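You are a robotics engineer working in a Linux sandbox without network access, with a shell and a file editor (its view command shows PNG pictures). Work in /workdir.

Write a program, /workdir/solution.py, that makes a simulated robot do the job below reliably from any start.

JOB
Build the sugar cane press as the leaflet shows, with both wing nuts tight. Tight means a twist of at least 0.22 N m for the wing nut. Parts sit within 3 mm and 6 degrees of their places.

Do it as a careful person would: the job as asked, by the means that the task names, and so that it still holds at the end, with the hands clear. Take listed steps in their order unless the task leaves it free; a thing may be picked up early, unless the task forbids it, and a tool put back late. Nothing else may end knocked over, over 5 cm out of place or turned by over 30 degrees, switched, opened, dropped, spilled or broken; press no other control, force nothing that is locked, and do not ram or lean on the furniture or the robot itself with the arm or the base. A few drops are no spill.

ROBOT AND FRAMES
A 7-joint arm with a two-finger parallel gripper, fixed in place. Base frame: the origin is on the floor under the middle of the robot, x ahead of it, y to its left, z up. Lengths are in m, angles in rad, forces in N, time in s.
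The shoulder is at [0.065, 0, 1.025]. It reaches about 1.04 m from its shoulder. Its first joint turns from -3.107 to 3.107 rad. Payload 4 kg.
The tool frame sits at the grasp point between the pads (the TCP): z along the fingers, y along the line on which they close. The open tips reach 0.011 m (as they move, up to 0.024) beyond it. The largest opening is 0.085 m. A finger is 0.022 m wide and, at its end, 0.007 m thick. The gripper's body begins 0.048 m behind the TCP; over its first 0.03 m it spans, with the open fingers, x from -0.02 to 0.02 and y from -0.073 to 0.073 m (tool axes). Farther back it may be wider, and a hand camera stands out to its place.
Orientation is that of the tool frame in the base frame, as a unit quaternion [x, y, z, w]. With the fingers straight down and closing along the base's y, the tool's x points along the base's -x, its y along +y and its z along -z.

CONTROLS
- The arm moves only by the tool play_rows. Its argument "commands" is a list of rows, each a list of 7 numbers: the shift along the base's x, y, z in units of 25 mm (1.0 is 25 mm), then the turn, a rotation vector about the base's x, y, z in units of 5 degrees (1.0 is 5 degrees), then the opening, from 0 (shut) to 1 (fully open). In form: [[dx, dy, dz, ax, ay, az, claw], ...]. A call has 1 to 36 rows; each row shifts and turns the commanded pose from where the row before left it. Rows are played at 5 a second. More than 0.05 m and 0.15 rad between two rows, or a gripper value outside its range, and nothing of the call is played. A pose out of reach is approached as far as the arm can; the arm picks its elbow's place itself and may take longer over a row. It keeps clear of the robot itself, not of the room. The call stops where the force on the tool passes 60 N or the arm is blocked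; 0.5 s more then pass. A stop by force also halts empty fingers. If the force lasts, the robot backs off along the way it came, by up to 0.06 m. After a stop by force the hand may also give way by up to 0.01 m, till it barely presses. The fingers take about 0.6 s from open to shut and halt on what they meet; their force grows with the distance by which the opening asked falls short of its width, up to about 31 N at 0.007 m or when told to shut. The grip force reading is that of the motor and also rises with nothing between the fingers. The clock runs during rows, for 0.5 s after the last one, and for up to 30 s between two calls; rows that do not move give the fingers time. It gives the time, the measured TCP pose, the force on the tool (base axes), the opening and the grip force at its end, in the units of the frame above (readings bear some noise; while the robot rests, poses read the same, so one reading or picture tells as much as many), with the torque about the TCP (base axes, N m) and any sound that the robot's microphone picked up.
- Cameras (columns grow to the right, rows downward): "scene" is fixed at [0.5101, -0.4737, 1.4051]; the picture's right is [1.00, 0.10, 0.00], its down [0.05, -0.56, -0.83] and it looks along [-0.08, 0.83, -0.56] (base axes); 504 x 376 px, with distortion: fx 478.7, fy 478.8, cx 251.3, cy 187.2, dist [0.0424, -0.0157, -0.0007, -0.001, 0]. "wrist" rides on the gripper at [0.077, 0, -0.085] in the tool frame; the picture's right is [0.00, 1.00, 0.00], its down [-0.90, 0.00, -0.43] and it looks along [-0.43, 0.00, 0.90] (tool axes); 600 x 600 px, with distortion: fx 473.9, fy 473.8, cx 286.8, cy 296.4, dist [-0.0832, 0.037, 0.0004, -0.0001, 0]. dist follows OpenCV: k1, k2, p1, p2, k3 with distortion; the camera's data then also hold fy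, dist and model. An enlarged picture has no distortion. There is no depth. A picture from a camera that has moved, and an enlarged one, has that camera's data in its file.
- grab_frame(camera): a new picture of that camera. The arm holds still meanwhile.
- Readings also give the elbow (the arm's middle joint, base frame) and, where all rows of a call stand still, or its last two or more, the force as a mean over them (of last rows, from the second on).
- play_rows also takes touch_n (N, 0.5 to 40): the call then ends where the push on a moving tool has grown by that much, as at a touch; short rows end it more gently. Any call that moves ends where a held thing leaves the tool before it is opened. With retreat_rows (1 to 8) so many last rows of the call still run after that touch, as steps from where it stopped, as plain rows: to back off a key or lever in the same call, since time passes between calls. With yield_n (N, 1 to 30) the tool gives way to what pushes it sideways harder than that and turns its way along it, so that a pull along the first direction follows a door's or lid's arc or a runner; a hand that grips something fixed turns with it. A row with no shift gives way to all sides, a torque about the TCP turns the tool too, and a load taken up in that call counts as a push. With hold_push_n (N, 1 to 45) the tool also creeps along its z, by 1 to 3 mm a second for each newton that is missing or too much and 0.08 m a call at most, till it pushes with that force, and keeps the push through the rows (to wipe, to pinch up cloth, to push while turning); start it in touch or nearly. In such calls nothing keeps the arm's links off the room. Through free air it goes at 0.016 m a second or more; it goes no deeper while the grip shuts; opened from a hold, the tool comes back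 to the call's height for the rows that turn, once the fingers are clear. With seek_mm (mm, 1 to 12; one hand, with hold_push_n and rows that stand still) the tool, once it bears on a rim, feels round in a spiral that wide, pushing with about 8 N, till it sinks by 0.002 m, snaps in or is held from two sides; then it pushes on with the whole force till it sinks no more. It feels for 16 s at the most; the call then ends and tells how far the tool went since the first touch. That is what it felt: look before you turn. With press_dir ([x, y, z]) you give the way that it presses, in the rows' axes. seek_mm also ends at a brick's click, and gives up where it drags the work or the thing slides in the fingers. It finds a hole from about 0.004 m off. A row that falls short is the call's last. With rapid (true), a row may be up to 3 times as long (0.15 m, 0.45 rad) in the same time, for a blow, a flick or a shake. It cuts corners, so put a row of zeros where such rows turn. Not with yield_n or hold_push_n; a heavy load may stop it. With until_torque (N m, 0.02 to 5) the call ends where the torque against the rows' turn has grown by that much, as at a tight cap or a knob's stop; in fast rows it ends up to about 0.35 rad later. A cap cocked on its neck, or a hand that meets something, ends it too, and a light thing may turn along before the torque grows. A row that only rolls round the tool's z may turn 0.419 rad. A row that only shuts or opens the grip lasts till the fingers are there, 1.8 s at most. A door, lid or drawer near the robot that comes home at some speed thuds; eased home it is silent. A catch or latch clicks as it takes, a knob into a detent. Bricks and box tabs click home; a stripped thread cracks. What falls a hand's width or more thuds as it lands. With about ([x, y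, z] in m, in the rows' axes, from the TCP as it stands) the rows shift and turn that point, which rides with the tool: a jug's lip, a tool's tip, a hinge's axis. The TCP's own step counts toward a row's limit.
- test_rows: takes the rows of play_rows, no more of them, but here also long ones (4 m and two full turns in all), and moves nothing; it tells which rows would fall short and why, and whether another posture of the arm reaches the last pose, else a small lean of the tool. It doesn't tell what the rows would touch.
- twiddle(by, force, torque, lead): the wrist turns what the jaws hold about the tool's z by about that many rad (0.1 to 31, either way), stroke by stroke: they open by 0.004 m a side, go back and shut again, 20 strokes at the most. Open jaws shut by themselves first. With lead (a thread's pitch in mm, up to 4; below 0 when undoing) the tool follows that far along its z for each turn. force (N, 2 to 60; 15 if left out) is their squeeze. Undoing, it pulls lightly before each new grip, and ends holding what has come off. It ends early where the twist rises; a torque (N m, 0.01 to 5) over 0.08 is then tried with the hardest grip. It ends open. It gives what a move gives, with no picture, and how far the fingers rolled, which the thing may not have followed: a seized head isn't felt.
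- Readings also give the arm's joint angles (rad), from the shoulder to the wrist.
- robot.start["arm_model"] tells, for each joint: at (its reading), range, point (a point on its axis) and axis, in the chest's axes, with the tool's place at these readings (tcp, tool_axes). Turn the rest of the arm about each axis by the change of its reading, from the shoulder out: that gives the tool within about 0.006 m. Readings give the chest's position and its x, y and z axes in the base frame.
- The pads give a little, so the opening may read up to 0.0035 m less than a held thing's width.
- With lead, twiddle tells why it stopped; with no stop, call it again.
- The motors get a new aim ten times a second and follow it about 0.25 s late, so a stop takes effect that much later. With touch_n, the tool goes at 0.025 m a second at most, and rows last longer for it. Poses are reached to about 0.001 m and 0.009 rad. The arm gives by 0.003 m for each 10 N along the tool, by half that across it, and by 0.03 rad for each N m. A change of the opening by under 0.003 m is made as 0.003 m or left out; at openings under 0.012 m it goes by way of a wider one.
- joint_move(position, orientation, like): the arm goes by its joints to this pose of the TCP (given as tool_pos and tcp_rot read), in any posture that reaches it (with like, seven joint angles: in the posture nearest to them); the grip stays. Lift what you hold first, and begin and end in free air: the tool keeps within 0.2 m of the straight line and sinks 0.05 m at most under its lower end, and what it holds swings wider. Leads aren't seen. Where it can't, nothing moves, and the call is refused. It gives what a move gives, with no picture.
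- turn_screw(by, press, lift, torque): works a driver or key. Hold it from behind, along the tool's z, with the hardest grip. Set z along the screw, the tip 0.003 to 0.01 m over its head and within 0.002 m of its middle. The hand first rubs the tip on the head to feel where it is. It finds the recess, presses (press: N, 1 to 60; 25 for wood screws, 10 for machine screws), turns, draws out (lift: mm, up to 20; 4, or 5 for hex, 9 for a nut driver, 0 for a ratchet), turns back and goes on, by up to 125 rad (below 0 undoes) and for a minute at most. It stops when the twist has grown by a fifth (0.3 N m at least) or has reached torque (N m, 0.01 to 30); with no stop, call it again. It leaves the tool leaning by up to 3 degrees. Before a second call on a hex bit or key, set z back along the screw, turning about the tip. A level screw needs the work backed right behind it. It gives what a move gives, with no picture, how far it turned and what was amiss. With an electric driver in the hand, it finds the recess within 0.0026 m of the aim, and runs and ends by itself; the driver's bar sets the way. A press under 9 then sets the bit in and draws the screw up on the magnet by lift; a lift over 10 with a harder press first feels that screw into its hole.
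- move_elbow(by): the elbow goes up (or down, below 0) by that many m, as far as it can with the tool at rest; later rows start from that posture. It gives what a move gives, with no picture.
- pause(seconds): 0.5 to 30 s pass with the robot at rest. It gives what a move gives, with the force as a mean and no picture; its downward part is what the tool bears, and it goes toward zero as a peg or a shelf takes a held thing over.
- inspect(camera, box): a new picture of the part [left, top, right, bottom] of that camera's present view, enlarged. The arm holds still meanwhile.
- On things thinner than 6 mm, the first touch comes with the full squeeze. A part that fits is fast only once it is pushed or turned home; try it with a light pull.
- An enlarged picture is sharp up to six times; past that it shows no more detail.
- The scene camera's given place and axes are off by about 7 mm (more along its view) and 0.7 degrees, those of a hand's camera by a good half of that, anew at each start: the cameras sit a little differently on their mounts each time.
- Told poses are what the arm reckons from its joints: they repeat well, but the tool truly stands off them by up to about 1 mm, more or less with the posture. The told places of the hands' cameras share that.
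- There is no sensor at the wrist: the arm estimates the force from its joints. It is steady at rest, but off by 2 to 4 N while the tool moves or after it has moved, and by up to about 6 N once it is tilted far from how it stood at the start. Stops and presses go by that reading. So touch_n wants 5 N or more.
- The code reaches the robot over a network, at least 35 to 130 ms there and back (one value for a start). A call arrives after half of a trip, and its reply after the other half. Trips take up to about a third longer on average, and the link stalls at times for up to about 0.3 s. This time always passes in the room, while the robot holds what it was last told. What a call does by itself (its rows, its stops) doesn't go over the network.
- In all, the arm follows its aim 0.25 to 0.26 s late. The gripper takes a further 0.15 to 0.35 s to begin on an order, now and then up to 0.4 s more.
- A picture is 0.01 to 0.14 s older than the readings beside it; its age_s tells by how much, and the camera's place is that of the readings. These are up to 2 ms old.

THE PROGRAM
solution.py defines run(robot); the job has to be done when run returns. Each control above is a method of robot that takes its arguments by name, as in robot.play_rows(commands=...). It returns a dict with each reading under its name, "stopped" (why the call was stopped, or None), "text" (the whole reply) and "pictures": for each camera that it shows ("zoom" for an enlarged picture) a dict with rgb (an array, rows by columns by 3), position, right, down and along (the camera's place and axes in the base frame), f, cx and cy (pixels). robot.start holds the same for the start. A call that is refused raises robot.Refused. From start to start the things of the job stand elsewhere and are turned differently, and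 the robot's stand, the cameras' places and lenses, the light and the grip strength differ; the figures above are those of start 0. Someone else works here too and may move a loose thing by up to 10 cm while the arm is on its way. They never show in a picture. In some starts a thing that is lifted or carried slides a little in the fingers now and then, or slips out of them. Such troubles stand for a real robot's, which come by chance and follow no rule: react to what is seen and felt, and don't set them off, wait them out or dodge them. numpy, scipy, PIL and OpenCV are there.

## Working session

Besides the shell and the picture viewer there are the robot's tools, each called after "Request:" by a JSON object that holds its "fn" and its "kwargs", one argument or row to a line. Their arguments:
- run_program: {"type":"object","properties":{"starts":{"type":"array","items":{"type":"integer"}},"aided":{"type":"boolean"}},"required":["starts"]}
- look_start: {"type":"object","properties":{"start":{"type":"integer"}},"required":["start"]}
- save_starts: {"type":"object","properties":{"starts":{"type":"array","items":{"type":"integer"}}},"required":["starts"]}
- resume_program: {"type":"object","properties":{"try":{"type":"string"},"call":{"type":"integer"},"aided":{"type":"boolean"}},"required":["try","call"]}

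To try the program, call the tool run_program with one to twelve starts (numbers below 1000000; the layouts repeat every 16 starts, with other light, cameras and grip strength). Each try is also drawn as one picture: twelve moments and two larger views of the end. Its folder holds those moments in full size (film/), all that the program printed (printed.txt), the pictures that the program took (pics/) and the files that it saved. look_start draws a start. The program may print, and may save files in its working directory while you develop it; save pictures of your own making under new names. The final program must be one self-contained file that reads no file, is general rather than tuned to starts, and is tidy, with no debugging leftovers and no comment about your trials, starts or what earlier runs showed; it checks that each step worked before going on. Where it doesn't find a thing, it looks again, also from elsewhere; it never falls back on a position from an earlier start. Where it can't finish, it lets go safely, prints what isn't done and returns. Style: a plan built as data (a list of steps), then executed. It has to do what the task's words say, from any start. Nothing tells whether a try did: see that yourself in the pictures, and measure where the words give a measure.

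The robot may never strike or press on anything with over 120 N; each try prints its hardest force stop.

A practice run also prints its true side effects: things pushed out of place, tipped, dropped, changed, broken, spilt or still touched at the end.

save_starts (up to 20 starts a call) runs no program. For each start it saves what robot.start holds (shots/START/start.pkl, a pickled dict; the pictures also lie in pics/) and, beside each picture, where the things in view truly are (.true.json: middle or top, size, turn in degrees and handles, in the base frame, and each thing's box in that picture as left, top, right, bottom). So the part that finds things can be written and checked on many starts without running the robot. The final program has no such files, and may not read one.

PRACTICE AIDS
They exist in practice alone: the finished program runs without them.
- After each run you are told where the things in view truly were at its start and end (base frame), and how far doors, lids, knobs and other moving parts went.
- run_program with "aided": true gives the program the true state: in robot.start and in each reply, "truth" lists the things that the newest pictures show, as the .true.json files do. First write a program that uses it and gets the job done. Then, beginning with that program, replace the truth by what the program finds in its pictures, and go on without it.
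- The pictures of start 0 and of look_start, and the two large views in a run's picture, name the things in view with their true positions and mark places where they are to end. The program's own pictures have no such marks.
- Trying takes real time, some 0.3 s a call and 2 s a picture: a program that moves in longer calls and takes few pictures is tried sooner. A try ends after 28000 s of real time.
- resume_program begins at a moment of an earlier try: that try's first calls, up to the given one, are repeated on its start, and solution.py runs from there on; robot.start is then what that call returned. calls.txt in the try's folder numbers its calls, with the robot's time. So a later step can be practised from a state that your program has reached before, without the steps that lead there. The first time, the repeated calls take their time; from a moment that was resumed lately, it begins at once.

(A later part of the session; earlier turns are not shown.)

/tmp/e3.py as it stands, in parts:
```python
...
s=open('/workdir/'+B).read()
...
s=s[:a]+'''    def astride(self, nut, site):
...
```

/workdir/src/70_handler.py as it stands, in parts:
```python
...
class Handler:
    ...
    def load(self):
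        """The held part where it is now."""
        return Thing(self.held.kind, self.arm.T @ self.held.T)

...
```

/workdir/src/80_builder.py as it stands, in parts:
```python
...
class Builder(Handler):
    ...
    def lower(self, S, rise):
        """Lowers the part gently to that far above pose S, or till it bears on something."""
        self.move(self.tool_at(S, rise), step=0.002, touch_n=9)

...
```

```bash
cd /workdir; cat src/80_builder.py; cat dev/log.py
```

```text
# ---------------------------------------------------------------- building
class Step(NamedTuple):
    """One thing to do; lengths in mm and turns in degrees, in the base's frame."""
    name: str
    action: str
    kind: str = ""
    at: tuple = (0, 0)
    height: float = 0.0
    entry: float = 0.0  # how far above its seat the part first meets the press
    turn: float = 0.0
    guide: str = ""     # the kind of the part that it goes onto, if it is aimed at that


SPINDLES = (("back", KING, 0), ("left", LEFT, 11.25), ("right", RIGHT, 11.25))
POSTS = tuple(zip(("left", "right"), STUDS))
PLAN = [
    Step("find the press", "find_press"),
    Step("find the parts", "find_parts"),
    *(Step(f"fit the lower {side} bush", "slide", "bush", at, 17, 11.6) for side, at, _ in SPINDLES),
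    *(Step(f"fit the {side} roller", "slide", "roller", at, 18.6, 18, turn) for side, at, turn in SPINDLES),
    Step("fit the top plate", "slide", "plate", (0, 0), 99.5, 47.6),
    *(Step(f"fit the upper {side} bush", "slide", "bush", at, 99.9, 46.7, guide="roller") for side, at, _ in SPINDLES),
    *(Step(f"put on the {side} wing nut", "slide", "nut", at, 118.2, 7.5) for side, at in POSTS),
    *(Step(f"tighten the {side} wing nut", "tighten", "nut", at, 111.5) for side, at in POSTS),
    *(Step(f"fit the {side} gear", "key", "gear", at, 119.5, 27.1, turn, "roller") for side, at, turn in SPINDLES),
    Step("fit the turning bar", "key", "bar", KING, 131.5, 15, guide="gear"),
]
ATTEMPTS = 8
HOME = 4.5 * MM
PITCH = 1.25 * MM
WINGS, HUB = SITES["nut"][:2]
ROUND_WINGS = 47 * MM
# A nut counts as tight once its twist has grown by one of these (N m) and it is seen to have turned this far past binding.
FIRM_TWISTS, FIRM_TURN = (0.6, 0.7), 15 * DEG
ANY_TURN = {"nut": range(0, 180, 15), "roller": (0, 30, 60)}


def alike(seat, T, folds):
    """Of the seat's alike turns, the one nearest to pose T."""
    turn = yaw_of(inv(seat) @ T)
    return seat @ pose(R=rz(turn - wrap(turn, 2 * np.pi / folds) if folds else turn))


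class Builder(Handler):
    """Works through a plan, fitting parts to the press."""

    def __init__(self, arm, plan):
        super().__init__(arm, Scout(arm))
        self.todo = list(plan)

    def find_press(self, step):
        self.scout.get_bearings()

    def find_parts(self, step):
        self.scout.survey([later.kind for later in self.todo if later.action in ("slide", "key")])

    def seat(self, step):
        return self.scout.base.T @ pose(np.array([*step.at, step.height]) * MM, rz(step.turn * DEG))

    def built(self, kind, at):
        place = apply(self.scout.base.T, np.array([*at, 0]) * MM)
        return min((t for t in self.bench.built if t.kind == kind), key=lambda t: norm((t.middle - place)[:2]))

    def sight_base(self):
        """Sees where the press stands, past the held part; looks again from higher up if it has been moved."""
        arm, scout = self.arm, self.scout
        if not scout.track_base(arm.look(scout.base.middle, 0.1), [self.load] if self.held else []):
            self.move(*column(arm, arm.T, arm.T[2, 3] + 0.15))
            scout.refind_base(arm.look(), [self.load] if self.held else [])
            raise Trouble("the press is not where it was seen")

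    def sight_built(self, thing, height, radius):
        view = self.arm.look(apply(thing.T, UP * height), radius)
        return fit(thing, [view], (2, 1, 0.5), [self.load] + self.bench.around(thing), RESTING)

    def hover(self, step, rise):
        """Holds the part that far over its seat and looks at both; returns the seat."""
        S = seating(self.arm, self.bench, step.kind, shifted(self.seat(step), UP * 1.5 * MM), self.grip)
        if S is None:
            raise Trouble(f"the {step.kind} sits badly in the fingers")
        T = shifted(S @ self.grip.T, UP * rise)
        self.travel(self.arm.within_reach(shifted(T, T[:3, 1] * 0.025 * (step.kind == "bar"))))
        self.sight_load()
        self.sight_base()
        return alike(self.seat(step), S, self.held.shape.folds)

    def aim(self, step):
        """Brings the part over its seat; returns the pose to lower it to."""
        low = step.entry * MM + 0.055
        high = max(t.points[:, 2].max() for t in self.bench.built) + 0.03 - self.seat(step)[2, 3]
        if high > low + 0.02:
            self.hover(step, high)
        S = self.hover(step, low)
        if step.guide:
            guide = self.built(step.guide, step.at)
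            self.sight_built(guide, guide.shape.high[2] - 0.012, 0.03)
            S[:2, 3] = guide.T[:2, 3]
            if step.action == "key":
                S = turned(S, rz(wrap(yaw_of(guide.T) - yaw_of(S), np.pi / 2)), S[:3, 3])
        return S

    def height_over(self, S):
        return self.load.T[2, 3] - S[2, 3]

    def lower(self, S, rise):
        """Lowers the part gently to that far above pose S, or till it bears on something."""
        self.move(self.tool_at(S, rise), step=0.002, touch_n=9)

    def feel_in(self, S, depth):
        """Lowers the part to that far above pose S, feeling round wherever it bears on a rim; tells whether it got there."""
        for _ in range(4):
            self.lower(S, depth or -3 * MM)
            height = self.height_over(S)
            if height < depth + HOME:
                return True
            self.arm.seek()
            self.check_hold()
            if self.height_over(S) > height - 1.5 * MM:
                return False
            S[:2, 3] = self.load.T[:2, 3]
            if self.height_over(S) < depth + HOME:
                return True
        return False

    def enter(self, step, depth):
        """Gets the part in, to that far above its seat, aiming anew if need be; returns the seat as felt."""
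        for twist in (0, 4, -4) if step.action == "key" else (0, 0):
            S = self.aim(step) @ pose(R=rz(twist * DEG))
            self.move(self.tool_at(S, step.entry * MM + 0.010), step=0.025)
            if self.feel_in(S, depth):
                return S
            self.lift_clear()
        raise Trouble(f"the {step.kind} does not go in")

    def mesh(self, step, S, engaged):
        """Turns a gear or the bar on its square to where it belongs, and lowers it."""
        self.move(self.tool_at(S, engaged), step=0.004)
        S = turned(S, rz(wrap(yaw_of(self.seat(step)) - yaw_of(S), np.pi / 2)), S[:3, 3])
        for twist in np.array([0, 2, -2, 4, -4, 7, -7, 10, -10]) * DEG if step.kind == "gear" else (0, 0):
            tried = turned(S, rz(twist), S[:3, 3])
            self.move(self.tool_at(tried, engaged), step=0.004, turn=0.05)
            self.lower(tried, -3 * MM)
            if self.height_over(S) < HOME:
                return
        raise Trouble(f"the {step.kind} does not go down")

    def seen_in_place(self, step, turn):
        """The step's part, turned by about that much, if a look shows it in its place; else None."""
        seat = self.seat(step)
        parts = [Thing(step.kind, pose(seat[:3, 3], rz(turn + more * DEG))) for more in ANY_TURN.get(step.kind, (0,))]
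        view, others = self.picture(parts[0]), [t for t in self.bench.around(parts[0]) if t in self.bench.built]
        part = max((fit(t, [view], (3, 1.5, 0.8), others, SEATED) for t in parts), key=lambda t: t.score)
        askew = abs(yaw_of(inv(alike(seat, part.T, 2)) @ part.T)) * (step.kind == "bar")
        in_place = norm((part.T - seat)[:3, 3]) < 3 * MM and askew < 4.5 * DEG
        return part if in_place and part.score * filling(view, part, others)[0] > 1.3 * REAL else None

    def let_go(self, step):
        """Lets go of the part and counts it as built if it is seen in its place."""
        turn = yaw_of(self.load.T)
        self.release()
        part = self.seen_in_place(step, turn)
        if part is None:
            raise Trouble(f"the {step.kind} is not seen in its place")
        self.bench.built.append(part)

    def slide(self, step):
        self.fetch(step.kind, self.seat(step))
        self.enter(step, 0)
        self.let_go(step)

    def key(self, step):
        self.fetch(step.kind, self.seat(step))
        engaged = (step.entry - 11) * MM
        self.mesh(step, self.enter(step, engaged), engaged)
        self.let_go(step)

    def sight_nut(self, nut):
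        """Sees how high a nut stands on its stud, and which way its wings point."""
        view, others = self.picture(nut), self.bench.around(nut)
        options = [Thing("nut", nut.T @ pose(UP * rise * MM, rz(turn * DEG))) for rise in (0, 3) for turn in ANY_TURN["nut"]]
        seen = max((fit(t, [view], (2, 1), others, ON_STUD) for t in options), key=lambda t: t.score)
        if seen.score < 1.5 * REAL:
            raise Trouble("the nut is not seen on its stud")
        nut.T = pose(seen.T[:3, 3], rz(yaw_of(seen.T)))

    def astride(self, nut, site):
        """The tool's pose at that site of a nut that leaves the last joint the most room for turning it."""
        middle, across = apply(nut.T, np.array(site.middle) * MM), yaw_of(nut.T) + np.arctan2(site.span[1], site.span[0])
        at = middle + UP * (fingertip(norm(site.span) * MM) - site.depth * MM)
        poses = [self.arm.leaning(tool_pose(at, across + side * np.pi / 2), middle, 0.0) for side in (1, -1)]
        return min(poses, key=lambda T: abs(self.arm.joints(T)[6] - 0.8))

    def pinch_nut(self, nut, site, opening):
        """Rolls the open fingers back round a nut and shuts them on that site of it."""
        arm, T = self.arm, self.astride(nut, site)
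        back = arm.joints(arm.T)[6] - arm.joints(T)[6]
        arm.roll(back + wrap(yaw_of(inv(arm.T) @ T) - back), 0.4)
        self.move(T, step=0.005)
        arm.grip(opening)
        if abs(arm.gap - norm(site.span) * MM) > 3 * MM:
            raise Trouble("the nut is not between the fingers")

    def spin(self, nut):
        """Turns a nut by the tips of its wings, half a turn at most; tells whether it bound."""
        arm = self.arm
        self.pinch_nut(nut, WINGS, WINGS.span[0] * MM - 8 * MM)
        before, gap, turn = arm.T, arm.gap, np.clip(arm.q[6] + 2.0, 1.0, np.pi)
        bound = bool(arm.roll(turn, 0.3, until_torque=0.4)) or arm.gap < gap - 0.8 * MM
        turn = wrap(yaw_of(inv(before) @ arm.T) - turn / 2) + turn / 2
        arm.grip(ROUND_WINGS)
        nut.T = nut.T @ pose(-UP * PITCH * turn / (2 * np.pi), rz(-turn))
        return bound

    def firm_up(self, nut):
        """Pinches a nut's hub, so that the fingers' edges drive its wings; tells whether the twist rose till it was tight."""
        arm, start = self.arm, yaw_of(nut.T)
        for twist in FIRM_TWISTS:
            self.pinch_nut(nut, HUB, 0)
            arm.roll(0.3, 0.1)
            resisted = arm.roll(1.0, 0.04, until_torque=twist)
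            arm.grip(ROUND_WINGS)
            self.sight_nut(nut)
            if not resisted or wrap(start - yaw_of(nut.T), np.pi) > FIRM_TURN:
                break
        return bool(resisted)

    def tighten(self, step):
        """Spins a nut down till it binds and is seen on its seat, and firms it up."""
        arm, nut, seat_height = self.arm, self.built("nut", step.at), self.seat(step)[2, 3]
        arm.asked_gap = ROUND_WINGS
        self.travel(arm.within_reach(shifted(self.astride(nut, WINGS), UP * 0.035)))
        self.sight_base()
        self.sight_nut(nut)
        self.move(self.astride(nut, WINGS), step=0.003, touch_n=8)
        for _ in range(30):
            bound = self.spin(nut)
            nut.T[2, 3] = max(nut.T[2, 3], seat_height)
            if bound:
                self.sight_nut(nut)
                if nut.T[2, 3] < seat_height + 1.5 * MM and self.firm_up(nut):
                    return self.draw_off()
        raise Trouble("the nut does not come tight")

    def free_hand(self):
        """Puts down what the hand holds, opens it and draws it off."""
        if self.held:
            self.set_aside()
        else:
            self.arm.grip(max(self.arm.gap + 8 * MM, self.width + 2 * PLAYS[-1]))
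            self.draw_off()

    def stand_back(self):
        """Ends with the hand empty and well above the press."""
        arm = self.arm
        if self.held or arm.asked_gap == 0:
            self.free_hand()
        if self.bench:
            arm.follow(*column(arm, arm.T, max(arm.T[2, 3] + 0.01, self.bench.top + 0.32)))

    def recover(self, step):
        """Frees the hand and looks at everything anew; tells whether the step's part has come to its place after all."""
        if not step.kind:
            self.stand_back()
            return False
        arm, scout, place = self.arm, self.scout, self.arm.T[:3, 3] * [1, 1, 0] + UP * self.bench.top
        self.free_hand()
        arm.asked_gap = OPEN
        if step.action == "tighten":
            return False
        part = Thing(step.kind, self.seat(step))
        scout.close_in(part)
        scout.watch_base(arm.look())
        part = self.seen_in_place(step, yaw_of((self.built(step.guide, step.at) if step.guide else part).T))
        if part is not None:
            self.bench.built.append(part)
            self.bench.loose = [t for t in self.bench.loose if t.kind != part.kind or norm(t.middle - part.middle) > 0.015]
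            return True
        scout.look_down_at(place)
        self.find_parts(step)
        return False

    def carry_out(self, step):
        """Does one step, trying again after each mishap; tells whether it is done."""
        for attempt in range(ATTEMPTS):
            try:
                if not (attempt and self.recover(step)):
                    getattr(self, step.action)(step)
                return True
            except Exception as mishap:
                print(f"To {step.name}: {mishap}.")
        return False

    def work(self):
        """Does the steps in their order, as far as it gets, and stands back."""
        while self.todo and self.carry_out(self.todo[0]):
            self.todo.pop(0)
        for _ in range(3):
            try:
                return self.stand_back()
            except Exception as mishap:
                print(f"To stand back: {mishap}.")


def run(robot):
    builder = Builder(Arm(robot), PLAN)
    builder.work()
    print("Not done: " + "; ".join(step.name for step in builder.todo) + "." if builder.todo else "The press is built.")
import pickle as _pk, time as _tm, traceback as _tb
np.set_printoptions(precision=1,suppress=True,linewidth=200)
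_S=dict(n=0,calls=0,pics=0,arm=None,t0=_tm.time(),views=[])
def show(T): return f"{T[:3,3]*1000} yaw {yaw_of(T)/DEG:.1f} lean {rotvec(swing(UP,T[:3,2]))[:2]/DEG}"
def _say(*a):
    print(f"[{_S['arm'].state['time_s']:.0f}s c{_S['calls']}]",*a)
def _draw(view,things,others=()):
    im=view.rgb.copy()
    for th in things:
        p,t=view.edges_of(th,[o for o in list(things)+list(others) if o is not th])
        for u in view.project(apply(th.T,p)): cv2.circle(im,tuple(np.round(u*16).astype(int)),14,(0,255,255) if th.kind in('base','plate','bar') else (255,0,255),-1,cv2.LINE_AA,4)
    return im
def _snap(view,things,tag,others=()):
    cv2.imwrite(f"v{_S['calls']:04d}_{tag}.jpg",_draw(view,things,others)[...,::-1],[cv2.IMWRITE_JPEG_QUALITY,80])
def _wrap(owner,name):
    def deco(f):
        old=owner[name] if isinstance(owner,dict) else getattr(owner,name)
        new=lambda *a,**k:f(old,*a,**k)
        if isinstance(owner,dict): owner[name]=new
        else: setattr(owner,name,new)
    return deco
@_wrap(Arm,'__init__')
def _(old,s,robot): old(s,robot); _S['arm']=s
@_wrap(Arm,'ask')
def _(old,s,control,**k):
    _S['calls']+=1; return old(s,control,**k)
@_wrap(Handler,'check_hold')
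def _(old,s):
    try: old(s)
    except Trouble: _say(f'   LOST gap {s.arm.gap*1000:.1f} for {s.width*1000:.1f}'); raise
@_wrap(Scout,'go')
def _(old,s,*a):
    r=old(s,*a); r or _say('   NOT ARRIVED',(s.arm.T-a[0])[:3,3]*1000,s.arm.q); return r
@_wrap(Scout,'refind_base')
def _(old,s,view,*a):
    T=s.base.T; old(s,view,*a); _say('   REFIND base',show(inv(T)@s.base.T)); _snap(view,[s.base],'refind')
@_wrap(Trouble,'__init__')
def _(old,s,*a): old(s,*a); _say('   trouble:',*a)
for _n in('find_press','find_parts','slide','key','tighten','stand_back'):
    @_wrap(Builder,_n)
    def _(old,s,*a):
        try: return old(s,*a)
        except Trouble: raise
        except Exception: print('BUG',_tb.format_exc()[-1500:]); raise
@_wrap(Arm,'call')
def _(old,s,control,**k):
    r=old(s,control,**k); st=s.state
    snd=[l[:160] for l in st['text'].splitlines() if any(w in l.lower() for w in('sound','heard','leant','out of reach','thud'))]
    if (r and not 'touch_n' in k) or snd or control not in('play_rows','joint_move'): _say('   call',control,'stop:',(r or '')[:90],'F',np.array(st['ft_force']),'gap',round(st['finger_gap']*1000,1),f'q3 {s.q[2]:.2f}',snd or '')
    return r
@_wrap(Arm,'look')
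def _(old,s,*a):
    _S['pics']+=1; v=_S['view']=old(s,*a); _S['prev']=_S.get('last'); _S['last']=v
    _S['views'].append((_S['calls'],v.f,v.centre,v.told,s.T,s.gap)); return v
def _rel(s,T): return show(inv(s.bench.board.T)@T)
@_wrap(Scout,'get_bearings')
def _(old,s):
    old(s); c=s.arm.camera; _say('bearings base',show(s.base.T),'cam',c.error[:3,3]*1000,rotvec(c.error)/DEG*10,'front',round(s.bench.front,3),'leaflet',[_rel(s,t.T) for t in s.bench.fixed[2:]])
@_wrap(Scout,'scan')
def _(old,s,*a):
    before=list(s.bench.loose); v=old(s,*a); f=lambda t:f"{t.kind}{np.round(apply(inv(s.bench.board.T),t.middle)*1000).astype(int).tolist()}t{tilt_of(t.T)/DEG:.0f}m{t.merit:.2f}"
    ch=['-'+f(t) for t in before if t not in s.bench.loose]+['+'+f(t) for t in s.bench.loose if t not in before]
    if ch: _say('  scan',' '.join(ch)); _snap(v,s.bench.loose,'scan',s.bench.built)
    return v
@_wrap(Scout,'survey')
def _(old,s,*a): old(s,*a); _say('survey',dict(Counter(t.kind for t in s.bench.loose)))
@_wrap(Scout,'study')
def _(old,s,part):
    m=part.middle; p=old(s,part); _say(f'  study {p.kind} score {p.score:.2f} moved {norm(p.middle-m)*1000:.1f} tilt {tilt_of(p.T)/DEG:.0f}',_rel(s,p.T)); _snap(_S['last'],[p],'study',s.bench.around(p)); return p
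@_wrap(globals(),'plan_taking')
def _(old,arm,bench,part,seat):
    t=_tm.time(); r=old(arm,bench,part,seat)
    if r: g,up=r; _say(f"  plan w{g.width*1000:.1f} play {g.play*1000:.1f} lean {180-tilt_of(part.T@g.T)/DEG:.0f} up {up if up is None else round(between(up,UP)/DEG)} {_tm.time()-t:.1f}s")
    else: _pk.dump(([(t.kind,t.T) for t in bench.fixed],[(t.kind,t.T) for t in bench.built],[(t.kind,t.T) for t in bench.loose if t is not part],(part.kind,part.T),seat,arm.q),open(f"stuck{_S['calls']}.pkl",'wb'))
    return r
@_wrap(globals(),'fit')
def _(old,thing,views,reaches,others=(),sure=FREE,slips=()):
    T0,m=thing.T,thing.middle; r=old(thing,views,reaches,others,sure,slips); who=sys._getframe(2).f_code.co_name
    if who=='sight_load': _S['opts'].append(thing)
    if who in('pick','track_base','sight_built') or who=='watch_base' and thing.score<0.42:
        _say(f"   {who} {thing.kind} {thing.score:.2f} shift {(thing.middle-m)*1000} turn {rotvec(thing.T@inv(T0))/DEG}"); _snap(views[-1],[thing],who,others)
    return r
import sys
@_wrap(Handler,'sight_load')
def _(old,s):
    T0,m=s.held.T,s.held.middle; _S['opts']=[]
    try: return old(s)
    finally:
        if s.held: lk=[likeness(_S['last'],t) for t in _S['opts']]; _say(f"   load {lk[0]:.2f}/{max(lk[1:]):.2f} gap {s.arm.gap*1000:.1f} shift {(s.held.middle-m)*1000} turn {rotvec(s.held.T@inv(T0))/DEG}"); _snap(_S['last'],[s.load],'load')
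@_wrap(Handler,'move')
def _(old,s,*poses,**k):
    r=old(s,*poses,**k)
    if 'touch_n' in k: _say(f"   guarded{k['touch_n']} {'TOUCH' if r else 'free'} left {(s.arm.T[:3,3]-poses[-1][:3,3])*1000} F {np.array(s.arm.state['ft_force'])}")
    elif norm(s.arm.T[:3,3]-poses[-1][:3,3])>0.002 and not r: _say('   SHORT',(s.arm.T[:3,3]-poses[-1][:3,3])*1000,s.arm.q)
    return r
@_wrap(Handler,'put_down')
def _(old,s,*up):
    p=old(s,*up); _say('  put',_rel(s,p.T)); return p
def _save(s,name):
    pack=lambda ts:[(t.kind,t.T,getattr(t,'merit',1),t.score) for t in ts]; a=s.arm; b=s.bench
    _pk.dump(dict(arm={k:v for k,v in a.__dict__.items() if k not in('robot','state','camera')},err=a.camera.error,cast=a.camera.cast,fixed=pack(b.fixed),built=pack(b.built),loose=pack(b.loose),front=b.front,awkward=b.awkward,held=s.held and pack([s.held]),width=s.width,calls=_S['calls'],step=_S.get('step')),open(name+'.pkl','wb'))
def _load(robot,f):
    st=_pk.load(open(f,'rb')); a=Arm.__new__(Arm); a.offset=pose(); a.told_mounts=[]; a.__dict__.update(st['arm']); a.robot=robot; a.state=robot.start; a.camera=Camera(); a.camera.error=st['err']; a.camera.cast=st['cast']; _S['arm']=a; _S['calls']=st['calls']; _S['step']=st['step']+2*('awkward' not in st)
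    def un(ps):
        out=[]
        for k,T,m,sc in ps: t=Thing(k,T); t.merit,t.score=m,sc; out.append(t)
        return out
    s=Builder(a,PLAN[_S['step']:]); sc=s.scout; fx=un(st['fixed']); b=sc.bench=Bench(fx[0]); b.fixed,b.built,b.loose,b.front=fx,un(st['built']),un(st['loose']),st['front']
    b.awkward=st.get('awkward',[]); s.held=st['held'] and un(st['held'])[0]; s.width=st['width']; return s
@_wrap(Builder,'carry_out')
def _(old,s,step):
    _say('==',step.name); _S['step']=PLAN.index(step); s.bench and _save(s,f"ck{_S['calls']}"); return old(s,step)
@_wrap(Builder,'recover')
def _(old,s,*a):
    _say('!! recover'); s.bench and _save(s,f"rc{_S['calls']}")
    try: return old(s,*a)
    except Trouble: raise
    except Exception: print('BUG',_tb.format_exc()[-1500:]); raise
@_wrap(globals(),'filling')
def _(old,view,thing,others):
    r=old(view,thing,others)
    if sys._getframe(2).f_code.co_name=='seen_in_place': _say(f"   placed {thing.kind} {thing.score:.2f} fill {r[0]:.2f} shown {r[1]:.2f}"); _snap(view,[thing],'placed',others)
    return r
@_wrap(Builder,'seen_in_place')
def _(old,s,step,turn):
    r=old(s,step,turn); _say('   in place:',r and show(inv(s.seat(step))@r.T)); r or _snap(_S['last'],[],'notplaced'); return r
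@_wrap(Builder,'sight_nut')
def _(old,s,nut):
    T=nut.T
    try: old(s,nut)
    finally: _say('   nut',show(inv(T)@nut.T),f"height {(nut.T[2,3]-s.scout.base.T[2,3])*1000-111.5:.1f} YAW {wrap(yaw_of(inv(s.scout.base.T)@nut.T),np.pi)/DEG:.0f}"); _snap(_S['last'],[nut],'nut')
@_wrap(Arm,'roll')
def _(old,s,angle,step,**k):
    g=s.gap; r=old(s,angle,step,**k); st=s.state
    if step<0.39: _say(f"   roll {angle:.2f} gap {g*1000:.1f}>{s.gap*1000:.1f} F {np.array(st['ft_force'])} M {np.round(st['ft_torque'],2).tolist()} q7 {s.q[6]:.2f} q3 {s.q[2]:.2f} gf {st['grip_force']}")
    return r
@_wrap(Arm,'seek')
def _(old,s):
    p=s.T[:3,3]; old(s); _say('   SEEK',(s.T[:3,3]-p)*1000)
def _resume(path,recover=False,steps=99):
    def run(robot):
        try:
            b=_load(robot,path); b.todo=b.todo[:steps]
            if recover and b.recover(b.todo[0]): b.todo.pop(0)
            b.work(); print('LEFT',[s.name for s in b.todo])
        except Exception: print(_tb.format_exc()[-1500:])
    return run
@_wrap(globals(),'run')
def _(old,robot):
    try: old(robot)
    except Exception: print(_tb.format_exc()[-1500:])
    finally:
        _pk.dump(_S['views'],open('views.pkl','wb')); _say('END pics',_S['pics'],f"real {_tm.time()-_S['t0']:.0f}s")
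```

```bash
cd /workdir; cat src/30_vision.py; head -c 3000 runs/047_start60/printed.txt; head -30 runs/047_start60/calls.txt | cut -c1-260
```

```text
# ---------------------------------------------------------------- fitting shapes to pictures
GREY, GREENISH, GREEN, WOOD, RED, BRASS = range(6)
BOARD_CHROMA = (-0.33, -0.19)


def chroma(rgb):
    """Red and blue relative to green, and brightness, all as logarithms."""
    image = np.log(cv2.GaussianBlur(rgb.astype(np.float32), (0, 0), 1.0) + 6)
    return image[..., 0] - image[..., 1], image[..., 2] - image[..., 1], image.mean(-1)


class Camera:
    """How a camera truly sits, relative to its told place, and its colour cast."""

    def __init__(self):
        self.error, self.cast = pose(), np.zeros(2)

    def balance(self, view):
        red, blue, _ = chroma(view.rgb)
        green = np.maximum(red, blue) < -0.07
        if green.mean() > 0.05:
            self.cast = np.array([np.median(red[green]), np.median(blue[green])]) - BOARD_CHROMA


class View:
    """One picture without distortion, and the hand as it stood in it."""

    def __init__(self, picture, camera, hand=None):
        self.rgb, self.camera, self.hand = picture["rgb"], camera, hand
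        self.f, self.centre = picture["f"], np.array([picture["cx"], picture["cy"]])
        axes = Rotation.from_matrix(np.c_[picture["right"], picture["down"], picture["along"]])
        self.told = pose(picture["position"], axes.as_matrix())
        self.levels = {}

    @property
    def T(self):
        return self.told @ self.camera.error

    @property
    def eye(self):
        return self.T[:3, 3]

    @cached_property
    def colours(self):
        red, blue = np.array(chroma(self.rgb)[:2]) - self.camera.cast[:, None, None]
        tests = [(blue < -0.55) & (-blue > 2.3 * red + 0.1) & (red > -0.2), (red > 0.2) & (blue > -0.45 * red),
                 (red > 0.08) & (blue < -0.12), (red < -0.25) & (blue < -0.07), np.maximum(red, blue) < -0.07]
        return np.select(tests, [BRASS, RED, WOOD, GREEN, GREENISH], GREY).astype(np.uint8)

    def covered(self, pixels, things, z):
        """Which of these pixels show one of the things, none of which lies under height z."""
        points, hit = self.on_plane(pixels, z), np.zeros(len(pixels), bool)
        for thing in things:
            hit[~hit] = thing.hides(points[~hit], self.eye)
        return hit

    def project(self, points):
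        p = apply(inv(self.T), points)
        return self.f * p[..., :2] / np.maximum(p[..., 2:], 1e-3) + self.centre

    def on_plane(self, pixels, z):
        T = self.T
        flat = (np.asarray(pixels, float) - self.centre) / self.f
        ray = flat @ T[:3, :2].T + T[:3, 2]
        return T[:3, 3] + ray * (z - T[2, 3]) / np.minimum(ray[..., 2:], -1e-3)

    def shows(self, pixels, margin=3):
        return ((pixels > margin) & (pixels < np.array(self.rgb.shape[1::-1]) - 1 - margin)).all(-1)

    def pixel_size(self, point):
        return max(apply(inv(self.T), point)[2], 0.02) / self.f

    def slopes(self, shrink):
        """The picture's colour slopes along x and y at about that coarseness, and the coarseness used."""
        shrink = 2 ** (max(0, round(2 * np.log2(shrink))) / 2)
        if shrink not in self.levels:
            image = np.log(self.rgb.astype(np.float32) + 25)
            image = cv2.GaussianBlur(image, (0, 0), max(1.0, 0.8 * shrink))
            image = cv2.warpAffine(image, np.eye(2, 3) / shrink, [int(n / shrink) for n in image.shape[1::-1]])
            self.levels[shrink] = [cv2.Sobel(image, -1, *d, scale=1 / 8) for d in ((1, 0), (0, 1))]
        return *self.levels[shrink], shrink

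    def edges_of(self, thing, others=()):
        """Points and directions, in the thing's frame, of those of its edges that this picture shows."""
        eye = self.eye
        own_eye = apply(inv(thing.T), eye)
        p, t = thing.shape.lines(own_eye)
        keep = self.shows(self.project(apply(thing.T, p))) & (np.abs((t * unit(p - own_eye)).sum(1)) < 0.94)
        for other in [thing, self.hand, *others]:
            if other is not None and keep.any():
                keep[keep] = ~other.hides(apply(thing.T, p[keep]), eye)
        return p[keep], t[keep]

    def normals(self, points, tangents):
        pixels = self.project(points)
        along = unit(self.project(points + 0.1 * MM * tangents) - pixels)
        return pixels, np.c_[-along[:, 1], along[:, 0]]


def edge_strength(gx, gy, nx, ny):
    """From 0 to 1: how clear an edge across the direction (nx, ny) is."""
    across, along = norm(gx * nx + gy * ny, axis=-1), norm(gy * nx - gx * ny, axis=-1)
    clear = np.maximum(across - 1.3 * along - 0.004, 0)
    return clear / (clear + 0.025), across


class Trace:
    """The edges that a picture has near the edges of a thing."""
    STEPS = np.arange(-9, 9.1, 0.5)

    def __init__(self, view, thing, reach, others):
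        self.view, self.thing = view, thing
        self.points, tangents = view.edges_of(thing, others)
        gx, gy, self.shrink = view.slopes(reach / 7 / view.pixel_size(thing.middle))
        self.pixels, self.normal = view.normals(apply(thing.T, self.points), tangents @ thing.T[:3, :3].T)
        if len(self.points):
            line = (self.pixels[:, None] / self.shrink + self.STEPS[:, None] * self.normal[:, None]).astype(np.float32)
            gx, gy = (cv2.remap(g, line, None, cv2.INTER_LINEAR) for g in (gx, gy))
            strength, s = edge_strength(gx, gy, self.normal[:, :1, None], self.normal[:, 1:, None])
            before, here, after = s[:, :-2], s[:, 1:-1], s[:, 2:]
            self.strength = strength[:, 1:-1] * ((here >= before) & (here > after))
            self.offset = self.STEPS[1:-1] + 0.25 * (after - before) / np.maximum(2 * here - before - after, 1e-9)

    def match(self, spread):
        """For each point: the distance to its best edge, that edge's weight, and the distance's slope."""
        T = self.view.T
        p = apply(inv(T) @ self.thing.T, self.points)
        flat = p[:, :2] / p[:, 2:]
        moved = ((self.view.f * flat + self.view.centre - self.pixels) * self.normal).sum(1) / self.shrink
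        gaps = self.offset - moved[:, None]
        weights = self.strength * np.exp(-0.5 * np.minimum((gaps / spread) ** 2, 50))
        rows, best = np.arange(len(p)), weights.argmax(1)
        slope = np.c_[self.normal, -(self.normal * flat).sum(1)] * self.view.f / self.shrink / p[:, 2:]
        return gaps[rows, best], weights[rows, best], slope @ T[:3, :3].T


FREE = (0.02, 0.02, 0.02, 0.5, 0.5, 0.5)
LEVEL = (0.02, 0.02, 0.02, 1e-5, 1e-5, 0.5)
SINGLE_VIEW = (0.02, 0.02, 1e-5, 0.5, 0.5, 0.5)
STEADY = (0.02, 0.02, 1e-6, 0.02, 0.02, 0.5)
HELD = (0.25 * MM, 0.25 * MM, 0.25 * MM, 0.01, 0.01, 0.02)
SEATED = (0.02, 0.02, 1e-6, 0.01, 0.01, 0.5)
ON_STUD = (0.2 * MM, 0.2 * MM, 0.02, 1e-3, 1e-3, 0.5)
RESTING = (0.02, 0.02, 1e-6, 1e-5, 1e-5, 0.5)


def fit(thing, views, reaches, others=(), sure=FREE, slips=()):
    """Moves the thing till its edges lie on those of the pictures, and scores the match from 0 to 1.

    reaches: how far off it may be in each round, in mm; sure: how far its shift and turn may stray;
    slips: further ways in which it may have moved, each a shift and a turn.
    """
    start = Thing(thing.kind, thing.T, thing.shape)
    stiffness = inv(np.diag(np.square(sure)) + sum(np.outer(slip, slip) for slip in slips))
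    for reach in reaches:
        traces = [t for t in (Trace(v, thing, reach * MM, others) for v in views) if len(t.points)]
        for spread in (5, 3.5, 2.5, 1.8, 1.3, 1.0):
            H, g = stiffness.copy(), stiffness @ np.r_[start.middle - thing.middle, rotvec(start.T @ inv(thing.T))]
            for trace in traces:
                gap, weight, push = trace.match(spread)
                J = np.c_[push, np.cross(apply(thing.T, trace.points) - thing.middle, push)]
                H += (J.T * weight) @ J / spread ** 2
                g += J.T @ (weight * gap) / spread ** 2
            H += 1e-3 * np.trace((H - stiffness)[:3, :3]) * np.diag(np.repeat([1, thing.shape.radius ** 2], 3))
            if thing.shape.folds == 0:
                H[3:, 3:] += 1e12 * np.outer(thing.T[:3, 2], thing.T[:3, 2])
            step = np.linalg.solve(H, g)
            thing.T = shifted(turned(thing.T, rot(step[3:]), thing.middle), step[:3])
    thing.score = np.concatenate([np.zeros(10)] + [t.match(1.2)[1] for t in traces]).mean()
    return thing


def sight_fingers(mount, views):
    """Where the open fingers seem to be in the tool frame, to a camera that sits as told."""
    views = [copy(view) for view in views]
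    for view in views:
        view.told, view.hand, view.camera = mount, None, Camera()
    return fit(Thing("fingers", pose(), open_fingers()), views, (8, 4, 2, 1, 0.6), sure=(0.02,) * 3 + (0.01,) * 3)


def calibrate(camera, mount, fingers, thing, views):
    """Finds the camera's true seat from the fingers and from pictures of one level thing, which it puts where they agree."""
    cross, clear = np.r_[EYE[:2], -EYE[:2]], fingers.score > 0.5
    camera.error = inv(mount) @ inv(fingers.T) @ mount if clear else pose()
    fit(thing, views, (14, 7, 3), sure=LEVEL)
    seen = [(v.told, inv(v.T) @ fit(Thing(thing.kind, thing.T), [v], (6, 3, 1.5)).T) for v in views]
    marks, tips = thing.shape.middle + thing.shape.radius / 2 * cross, 0.06 * cross
    level = pose(thing.T[:3, 3], rz(yaw_of(thing.T)))

    def poses(x):
        return pose(x[:3], rot(x[3:6])), level @ pose(x[6:9], rz(x[9]))

    def misfit(x):
        error, T = poses(x)
        gaps = [(apply(told @ error @ own, marks) - apply(T, marks)).ravel() / (1 * MM) for told, own in seen]
        gaps.append(clear * (apply(mount @ error @ inv(mount) @ fingers.T, tips) - tips).ravel() / (0.3 * MM))
        return np.concatenate(gaps + [x[:3] / (5 * MM), x[3:6] / (0.3 * DEG)])

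    camera.error, thing.T = poses(least_squares(misfit, np.zeros(10), loss="soft_l1", x_scale=0.01).x)


[0s c0] == find the press
[3s c2]    trouble: the robot refused to joint_move (it found no way there; nothing moved)
[13s c5]    trouble: the robot refused to joint_move (it found no way there; nothing moved)
[18s c6]    call play_rows stop:  F [ 0.1 -4.3 -0.8] gap 85.2 q3 -1.20 ["out of reach, approached as far as the arm can: row 7 (row 7: the arm would meet the robot's body; short by 0.033 m and 0.052 rad)"]
[18s c7]    trouble: the robot refused to joint_move (it found no way there; nothing moved)
[20s c8]    call play_rows stop:  F [ 0.1 -3.5 -1.1] gap 85.2 q3 -1.19 ["out of reach, approached as far as the arm can: row 2 (row 2: the arm would meet the robot's body; short by 0.033 m and 0.052 rad)"]
[20s c9]    trouble: the robot refused to joint_move (it found no way there; nothing moved)
[21s c10]    call play_rows stop:  F [-0.2 -4.  -0.6] gap 85.2 q3 -1.19 ["out of reach, approached as far as the arm can: row 2 (row 2: the arm would meet the robot's body; short by 0.03 m and 0.052 rad)"]
[21s c11]    trouble: the robot refused to joint_move (it found no way there; nothing moved)
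[22s c12]    call play_rows stop:  F [-0.1 -3.4 -0.4] gap 85.2 q3 -1.19 ["out of reach, approached as far as the arm can: row 1 (row 1: the arm would meet the robot's body; short by 0.029 m and 0.052 rad)"]
[22s c13]    trouble: the robot refused to joint_move (it found no way there; nothing moved)
[23s c14]    call play_rows stop:  F [-0.1 -3.3 -0.4] gap 85.2 q3 -1.19 ["out of reach, approached as far as the arm can: row 1 (row 1: the arm would meet the robot's body; short by 0.03 m and 0.052 rad)"]
[23s c15]    trouble: the robot refused to joint_move (it found no way there; nothing moved)
[23s c15]    NOT ARRIVED [29.3 -4.8  0.8] [ 1.9  1.  -1.2  1.1  1.2  0.3  0.3]
[25s c18]    call play_rows stop:  F [-0.4 -5.  -0.1] gap 85.2 q3 -1.23 ["out of reach, approached as far as the arm can: row 1 (row 1: the arm would meet the robot's body; short by 0.011 m and 0.0 rad)"]
[25s c19]    trouble: the robot refused to joint_move (it found no way there; nothing moved)
[26s c20]    call play_rows stop:  F [-0.6 -3.2 -0.4] gap 85.2 q3 -1.29 ["out of reach, approached as far as the arm can: row 1 (row 1: the arm would meet the robot's body; short by 0.024 m and 0.0 rad)"]
[26s c21]    trouble: the robot refused to joint_move (it found no way there; nothing moved)
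[26s c22]    call play_rows stop:  F [-0.8 -3.  -0.5] gap 85.2 q3 -1.30 ["out of reach, approached as far as the arm can: row 1 (row 1: the arm would meet the robot's body; short by 0.024 m and 0.0 rad)"]
[26s c23]    trouble: the robot refused to joint_move (it found no way there; nothing moved)
[27s c24]    call play_rows stop:  F [-0.9 -3.1 -0.5] gap 85.2 q3 -1.30 ["out of reach, approached as far as the arm can: row 1 (row 1: the arm would meet the robot's body; short by 0.023 m and 0.0 rad)"]
[27s c25]    trouble: the robot refused to joint_move (it found no way there; nothing moved)
[28s c26]    call play_row1 2.9 s joint_move
2 7.9 s play_rows
3 13.4 s play_rows
4 18.4 s play_rows
5 20.2 s play_rows
6 21.2 s play_rows
7 22.1 s play_rows
8 22.9 s play_rows
9 23.1 s inspect
10 23.2 s inspect
11 24.6 s play_rows
12 25.5 s play_rows
13 26.4 s play_rows
14 27.2 s play_rows
15 28.1 s play_rows
16 28.3 s inspect
17 29.6 s play_rows
18 30.4 s play_rows
19 31.3 s play_rows
20 32.1 s play_rows
21 33.0 s play_rows
22 33.1 s inspect
23 34.6 s play_rows
24 35.5 s play_rows
25 36.3 s play_rows
26 44.5 s joint_move
27 48.2 s play_rows
28 53.9 s play_rows
29 61.0 s play_rows
30 61.9 s play_rows
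```

```bash
cd /workdir; ls runs/047_start60 | head -30; ls runs/047_start60/film; grep -v "refused to joint_move\|out of reach" runs/047_start60/printed.txt | head -30 | cut -c1-300; cat dev/env.py dev/tools.py | head -80; ls shots
```

```text
calls.txt
ck1591.pkl
ck302.pkl
film
film.png
pics
printed.txt
rc1591.pkl
rc1599.pkl
rc2173.pkl
rc2707.pkl
rc3251.pkl
rc3754.pkl
rc42.pkl
rc5366.pkl
rc60.pkl
rc82.pkl
solution.py
stuck2707.pkl
v0247_scan.jpg
v0313_refind.jpg
v0313_track_base.jpg
v0313_watch_base.jpg
v0369_scan.jpg
v0380_refind.jpg
v0380_track_base.jpg
v0380_watch_base.jpg
v0439_scan.jpg
v0483_scan.jpg
v0538_refind.jpg
00_0s.png
01_61s.png
02_137s.png
03_214s.png
04_329s.png
05_499s.png
06_755s.png
07_928s.png
08_1139s.png
09_1401s.png
10_1811s.png
11_2130s.png
[0s c0] == find the press
[23s c15]    NOT ARRIVED [29.3 -4.8  0.8] [ 1.9  1.  -1.2  1.1  1.2  0.3  0.3]
[28s c27]    NOT ARRIVED [-156.8 -141.3  -22.7] [ 1.9  1.  -1.3  1.1  1.2  0.4  0.3]
[33s c38]    NOT ARRIVED [-257.3 -224.1  -38.3] [ 1.9  1.  -1.3  1.1  1.2  0.4  0.3]
[36s c42]    trouble: the hand was stopped on its way
To find the press: the hand was stopped on its way.
[36s c42] !! recover
[64s c57]    NOT ARRIVED [25.9  3.8  1. ] [ 1.9  1.  -1.2  1.1  1.3  0.3  0.2]
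[66s c60]    trouble: the hand was stopped on its way
To find the press: the hand was stopped on its way.
[66s c60] !! recover
[95s c75]    NOT ARRIVED [23.4  4.   0.7] [ 1.9  1.1 -1.3  1.1  1.3  0.4  0.2]
[98s c82]    trouble: the hand was stopped on its way
To find the press: the hand was stopped on its way.
[98s c82] !! recover
[126s c97]    NOT ARRIVED [30.8  6.4  0.8] [ 1.9  1.  -1.2  1.1  1.3  0.3  0.2]
[132s c109]    NOT ARRIVED [-154.3 -130.7  -10.2] [ 1.9  1.  -1.3  1.   1.3  0.5  0.3]
[137s c120]    NOT ARRIVED [-255.3 -213.5  -25.9] [ 1.9  1.  -1.3  1.   1.3  0.5  0.3]
[142s c131]    NOT ARRIVED [-127.4 -236.2   49.9] [ 1.9  1.  -1.3  1.   1.3  0.5  0.3]
[147s c142]    NOT ARRIVED [-164.4 -132.4   20.7] [ 1.9  1.1 -1.4  1.   1.3  0.6  0.7]
[152s c153]    NOT ARRIVED [-49.6 -24.4  28.5] [ 1.9  1.1 -1.4  1.   1.3  0.6  0.7]
[157s c165]    NOT ARRIVED [139.5  89.7 112.9] [ 1.9  1.1 -1.4  1.   1.3  0.6  0.7]
[162s c176]    NOT ARRIVED [ 51.8 -92.8 104.5] [ 1.9  1.1 -1.4  1.   1.3  0.6  0.7]
[167s c187]    NOT ARRIVED [ -51.3 -218.4   94.3] [ 1.9  1.1 -1.4  1.   1.3  0.6  0.7]
[202s c222]    NOT ARRIVED [51.4 49.8 16.4] [ 1.9  1.  -1.3  0.9  1.6  1.1 -2.5]
[207s c234]    NOT ARRIVED [328.6 238.7  16. ] [ 1.9  1.  -1.3  0.9  1.6  1.1 -2.5]
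[212s c246]    NOT ARRIVED [247.2  92.    5.7] [ 1.9  1.  -1.3  0.9  1.6  1.1 -2.5]
[212s c247]   scan +bar[-459, -50, -33]t0m0.31
[218s c257]    NOT ARRIVED [129.  285.8 125.2] [ 1.9  1.  -1.3  0.9  1.6  1.1 -2.5]
[222s c268]    NOT ARRIVED [ 54.8 291.5  85. ] [ 1.9  1.  -1.3  0.9  1.6  1.1 -2.5]
import glob as _g
for _f in sorted(_g.glob('/workdir/src/*.py'))+['/workdir/dev/tools.py']: exec(compile(open(_f).read(),_f,'exec'))
import pickle, json, sys, time, glob
def draw(view,things,scale=1,others=()):
    im=cv2.resize(view.rgb,None,fx=scale,fy=scale,interpolation=cv2.INTER_CUBIC).copy()
    for th in things:
        p,t=view.edges_of(th,[o for o in list(things)+list(others) if o is not th])
        for u in view.project(apply(th.T,p)): cv2.circle(im,tuple(np.round(((u+0.5)*scale-0.5)*16).astype(int)),14,(0,255,255) if th.kind in('base','plate','bar') else (255,0,255),-1,cv2.LINE_AA,4)
    return im
def sheet(ims,name='pics/m.png',cols=3):
    ims=list(ims); h=max(i.shape[0] for i in ims); w=max(i.shape[1] for i in ims)
    ims=[np.pad(i,((0,h-i.shape[0]),(0,w-i.shape[1]),(0,0))) for i in ims]
    while len(ims)%cols: ims.append(ims[0]*0)
    cv2.imwrite(name,np.vstack([np.hstack(ims[i:i+cols]) for i in range(0,len(ims),cols)])[...,::-1])
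np.set_printoptions(precision=4,suppress=True,linewidth=160)
def load_views(f):
    out=[]
    for tag,kind,T,rgb,fl,c,told,tool,gap,err in pickle.load(open(f,'rb')):
        cam=Camera(); cam.error=err
        v=View(dict(rgb=rgb,f=fl,cx=c[0],cy=c[1],position=told[:3,3],right=told[:3,0],down=told[:3,1],along=told[:3,2]),cam,Thing('hand',tool,hand_shape(round(gap/MM))))
        v.tag,v.kind,v.guess,v.tool=tag,kind,T,tool; out.append(v)
    return out
def show(T): return f"{np.round(T[:3,3]*1000,2)} yaw {yaw_of(T)/DEG:.1f} lean {np.round(rotvec(swing(UP,T[:3,2]))[:2]/DEG,2)}"
def edge_report(thing,views,reach=0.8):
    # mean outward offset (mm) for each circle of a lathe
    out={}
    for v in views:
        T=v.fitted; th=Thing(thing.kind,T,thing.shape); tr=Trace(v,th,reach*MM,())
        if not len(tr.points): continue
        gap,w,push=tr.match(2.5); p=tr.points; rad=unit(p*[1,1,0])@T[:3,:3].T
        for i in range(len(p)):
            key=(round(np.hypot(*p[i,:2])*1000,1),round(p[i,2]*1000,1))
            out.setdefault(key,[]).append((push[i]@rad[i]*MM,push[i]@T[:3,2]*MM,gap[i],w[i]))
    for k,a in sorted(out.items()):
        a=np.array(a)
        if len(a)<15*len(views)/3: continue
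        J=a[:,:2]; w=a[:,3]; H=(J.T*w)@J; x=np.linalg.solve(H+1e-3*np.trace(H)*np.eye(2),J.T@(w*a[:,2]))
        print(k,len(a),f'w {w.mean():.2f} dr {x[0]:+.2f} dz {x[1]:+.2f}')
0
1
10
100
1001
11
12
13
14
15
16
17
18
2
25
27
3
31
32
33
34
35
36
37
38
39
4
40
41
42
43
44
45
46
47
5
5003
6
7
8
9
```

Request:
{"fn": "look_start", "kwargs": {
  "start": 60
}}

```text
time_s: 0.0
tool_pos: [-0.0831, 0.4523, 1.0252]
tcp_rot: [0.001, 1.0, 0.0, 0.001]
ft_force: [0.0, 0.0, 0.0]
ft_torque: [0.0, 0.0, 0.0]
finger_gap: 0.0852
grip_force: 0.0
joint angles: [1.625, 0.447, -0.393, 1.388, 0.171, 1.34, 1.119]
elbow: [0.056, 0.1801, 1.4049]
chest position: [0.0001, -0.0002, 1.0248]
chest axes: [[1.0, 0.0, 0.0], [0.0, 1.0, 0.0], [0.0, 0.0, 1.0]]
pictures: runs/048_start60/pics/000_scene.png, runs/048_start60/pics/000_wrist.png
```

View /workdir/runs/047_start60/film.png

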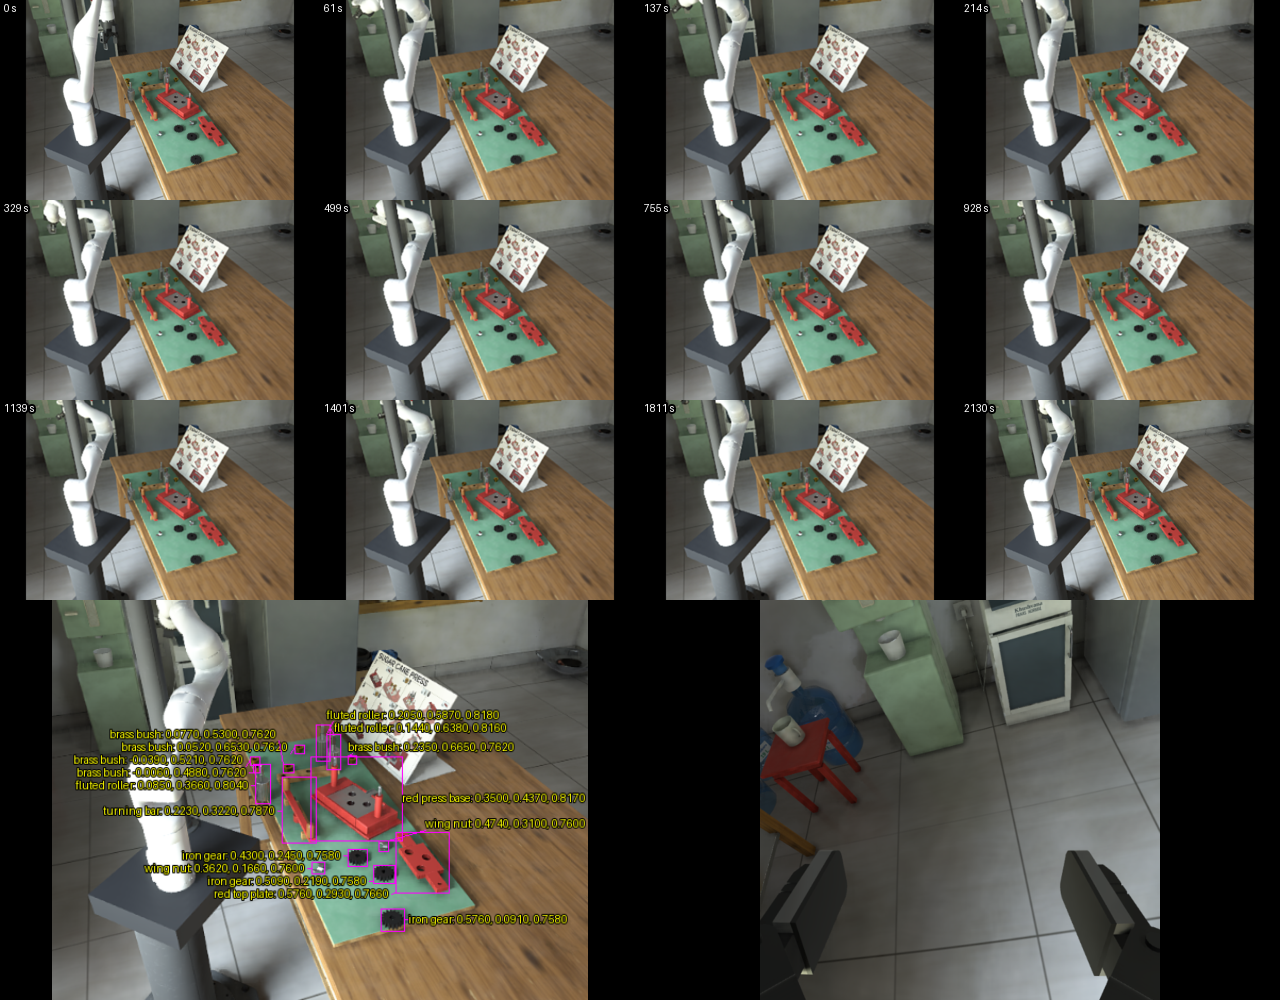

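```bash
cd /workdir; cat > dev/q1.py <<'E'
exec(open('dev/env.py').read())
for n in list(range(16))+[28,44]:
    try: s=pickle.load(open(f'shots/{n}/start.pkl','rb'))
    except: continue
    t=json.load(open(glob.glob(f'shots/{n}/pics/*scene*.true.json')[0]))
    b=[x for x in (t if isinstance(t,list) else t['things']) if 'board' in str(x.get('name','')).lower() or 'mat' in str(x.get('name','')).lower()]
    print(n,np.round(s['tool_pos'],3),np.round(s['joint angles'],2),[ (x.get('name'),x.get('top') or x.get('middle'),x.get('turn')) for x in b][:1])
print(pickle.load(open('shots/0/start.pkl','rb'))['arm_model'])
E
python3 dev/q1.py
```

```text
0 [0.065 0.371 1.07 ] [ 1.55  0.15 -0.    1.62  0.    1.37  1.59] []
1 [0.217 0.386 1.091] [ 1.17  0.25 -0.02  1.42  0.01  1.47  1.95] []
2 [0.141 0.431 1.032] [ 1.37  0.33 -0.01  1.51  0.    1.31  1.75] []
3 [0.072 0.426 1.104] [ 1.57  0.27  0.05  1.35 -0.01  1.52  1.61] []
4 [0.437 0.143 1.033] [-0.37  0.43 -1.06  1.59  0.38  1.34  2.4 ] []
5 [0.272 0.432 1.018] [ 1.11  0.44 -0.01  1.39  0.    1.32  2.03] []
6 [ 0.463 -0.194  1.032] [ 0.    0.38  0.67  1.5  -0.24  1.34 -2.46] []
7 [ 0.455 -0.061  1.058] [ 0.8   0.61  1.63  1.59 -0.6   1.59 -2.31] []
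8 [0.342 0.356 1.026] [ 0.9   0.37 -0.    1.47  0.    1.31  2.24] []
9 [0.066 0.455 1.012] [ 1.52  0.38 -0.04  1.5   0.02  1.26  1.57] []
10 [ 0.497 -0.173  1.043] [ 0.05  0.44  0.68  1.39 -0.27  1.41 -2.52] []
11 [0.256 0.384 1.099] [ 1.11  0.28  0.02  1.35 -0.01  1.51  2.05] []
12 [0.269 0.342 1.017] [ 1.    0.25 -0.02  1.66  0.01  1.23  2.12] []
13 [0.442 0.247 1.08 ] [ 0.34  0.37 -0.36  1.31  0.13  1.48  2.46] []
14 [ 0.431 -0.098  1.066] [ 0.34  0.2   0.74  1.61 -0.14  1.38 -2.72] []
15 [0.089 0.367 1.106] [ 1.46  0.13 -0.03  1.52  0.    1.48  1.65] []
44 [0.426 0.174 1.093] [ 0.05  0.26 -0.52  1.44  0.13  1.48  2.57] []
{'at': [1.55107, 0.148, -0.0014, 1.62036, -0.00087, 1.37165, 1.58773], 'range': [[-3.05433, 3.05433], [-2.19911, 2.19911], [-3.05433, 3.05433], [0.03491, 2.53073], [-3.05433, 3.05433], [-2.04204, 2.04204], [-3.05433, 3.05433]], 'point': [[0.06, 0.0, -0.1284], [0.0654, -0.0001, 0.0], [0.0724, 0.0308, 0.2081], [0.0666, 0.0619, 0.4162], [0.0639, 0.2664, 0.3752], [0.0657, 0.3702, 0.3544], [0.0653, 0.3705, 0.187]], 'axis': [[0.0, 0.0, 1.0], [-0.9998, 0.0197, 0.0], [-0.0029, -0.1474, -0.9891], [-0.9998, 0.0183, 0.0002], [-0.0179, -0.9804, 0.1964], [-0.9998, 0.0184, 0.001], [0.001, -0.0016, 1.0]], 'slides': [False, False, False, False, False, False, False], 'tcp': [0.0652, 0.3707, 0.0449], 'tool_axes': [[-1.0, 0.0016, 0.001], [0.0016, 1.0, 0.0016], [-0.001, 0.0016, -1.0]]}
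```

Request:
{"fn": "save_starts", "kwargs": {
  "starts": [60]
}}

```text
shots/60: start.pkl, pics/000_scene.true.json, pics/000_wrist.true.json
```

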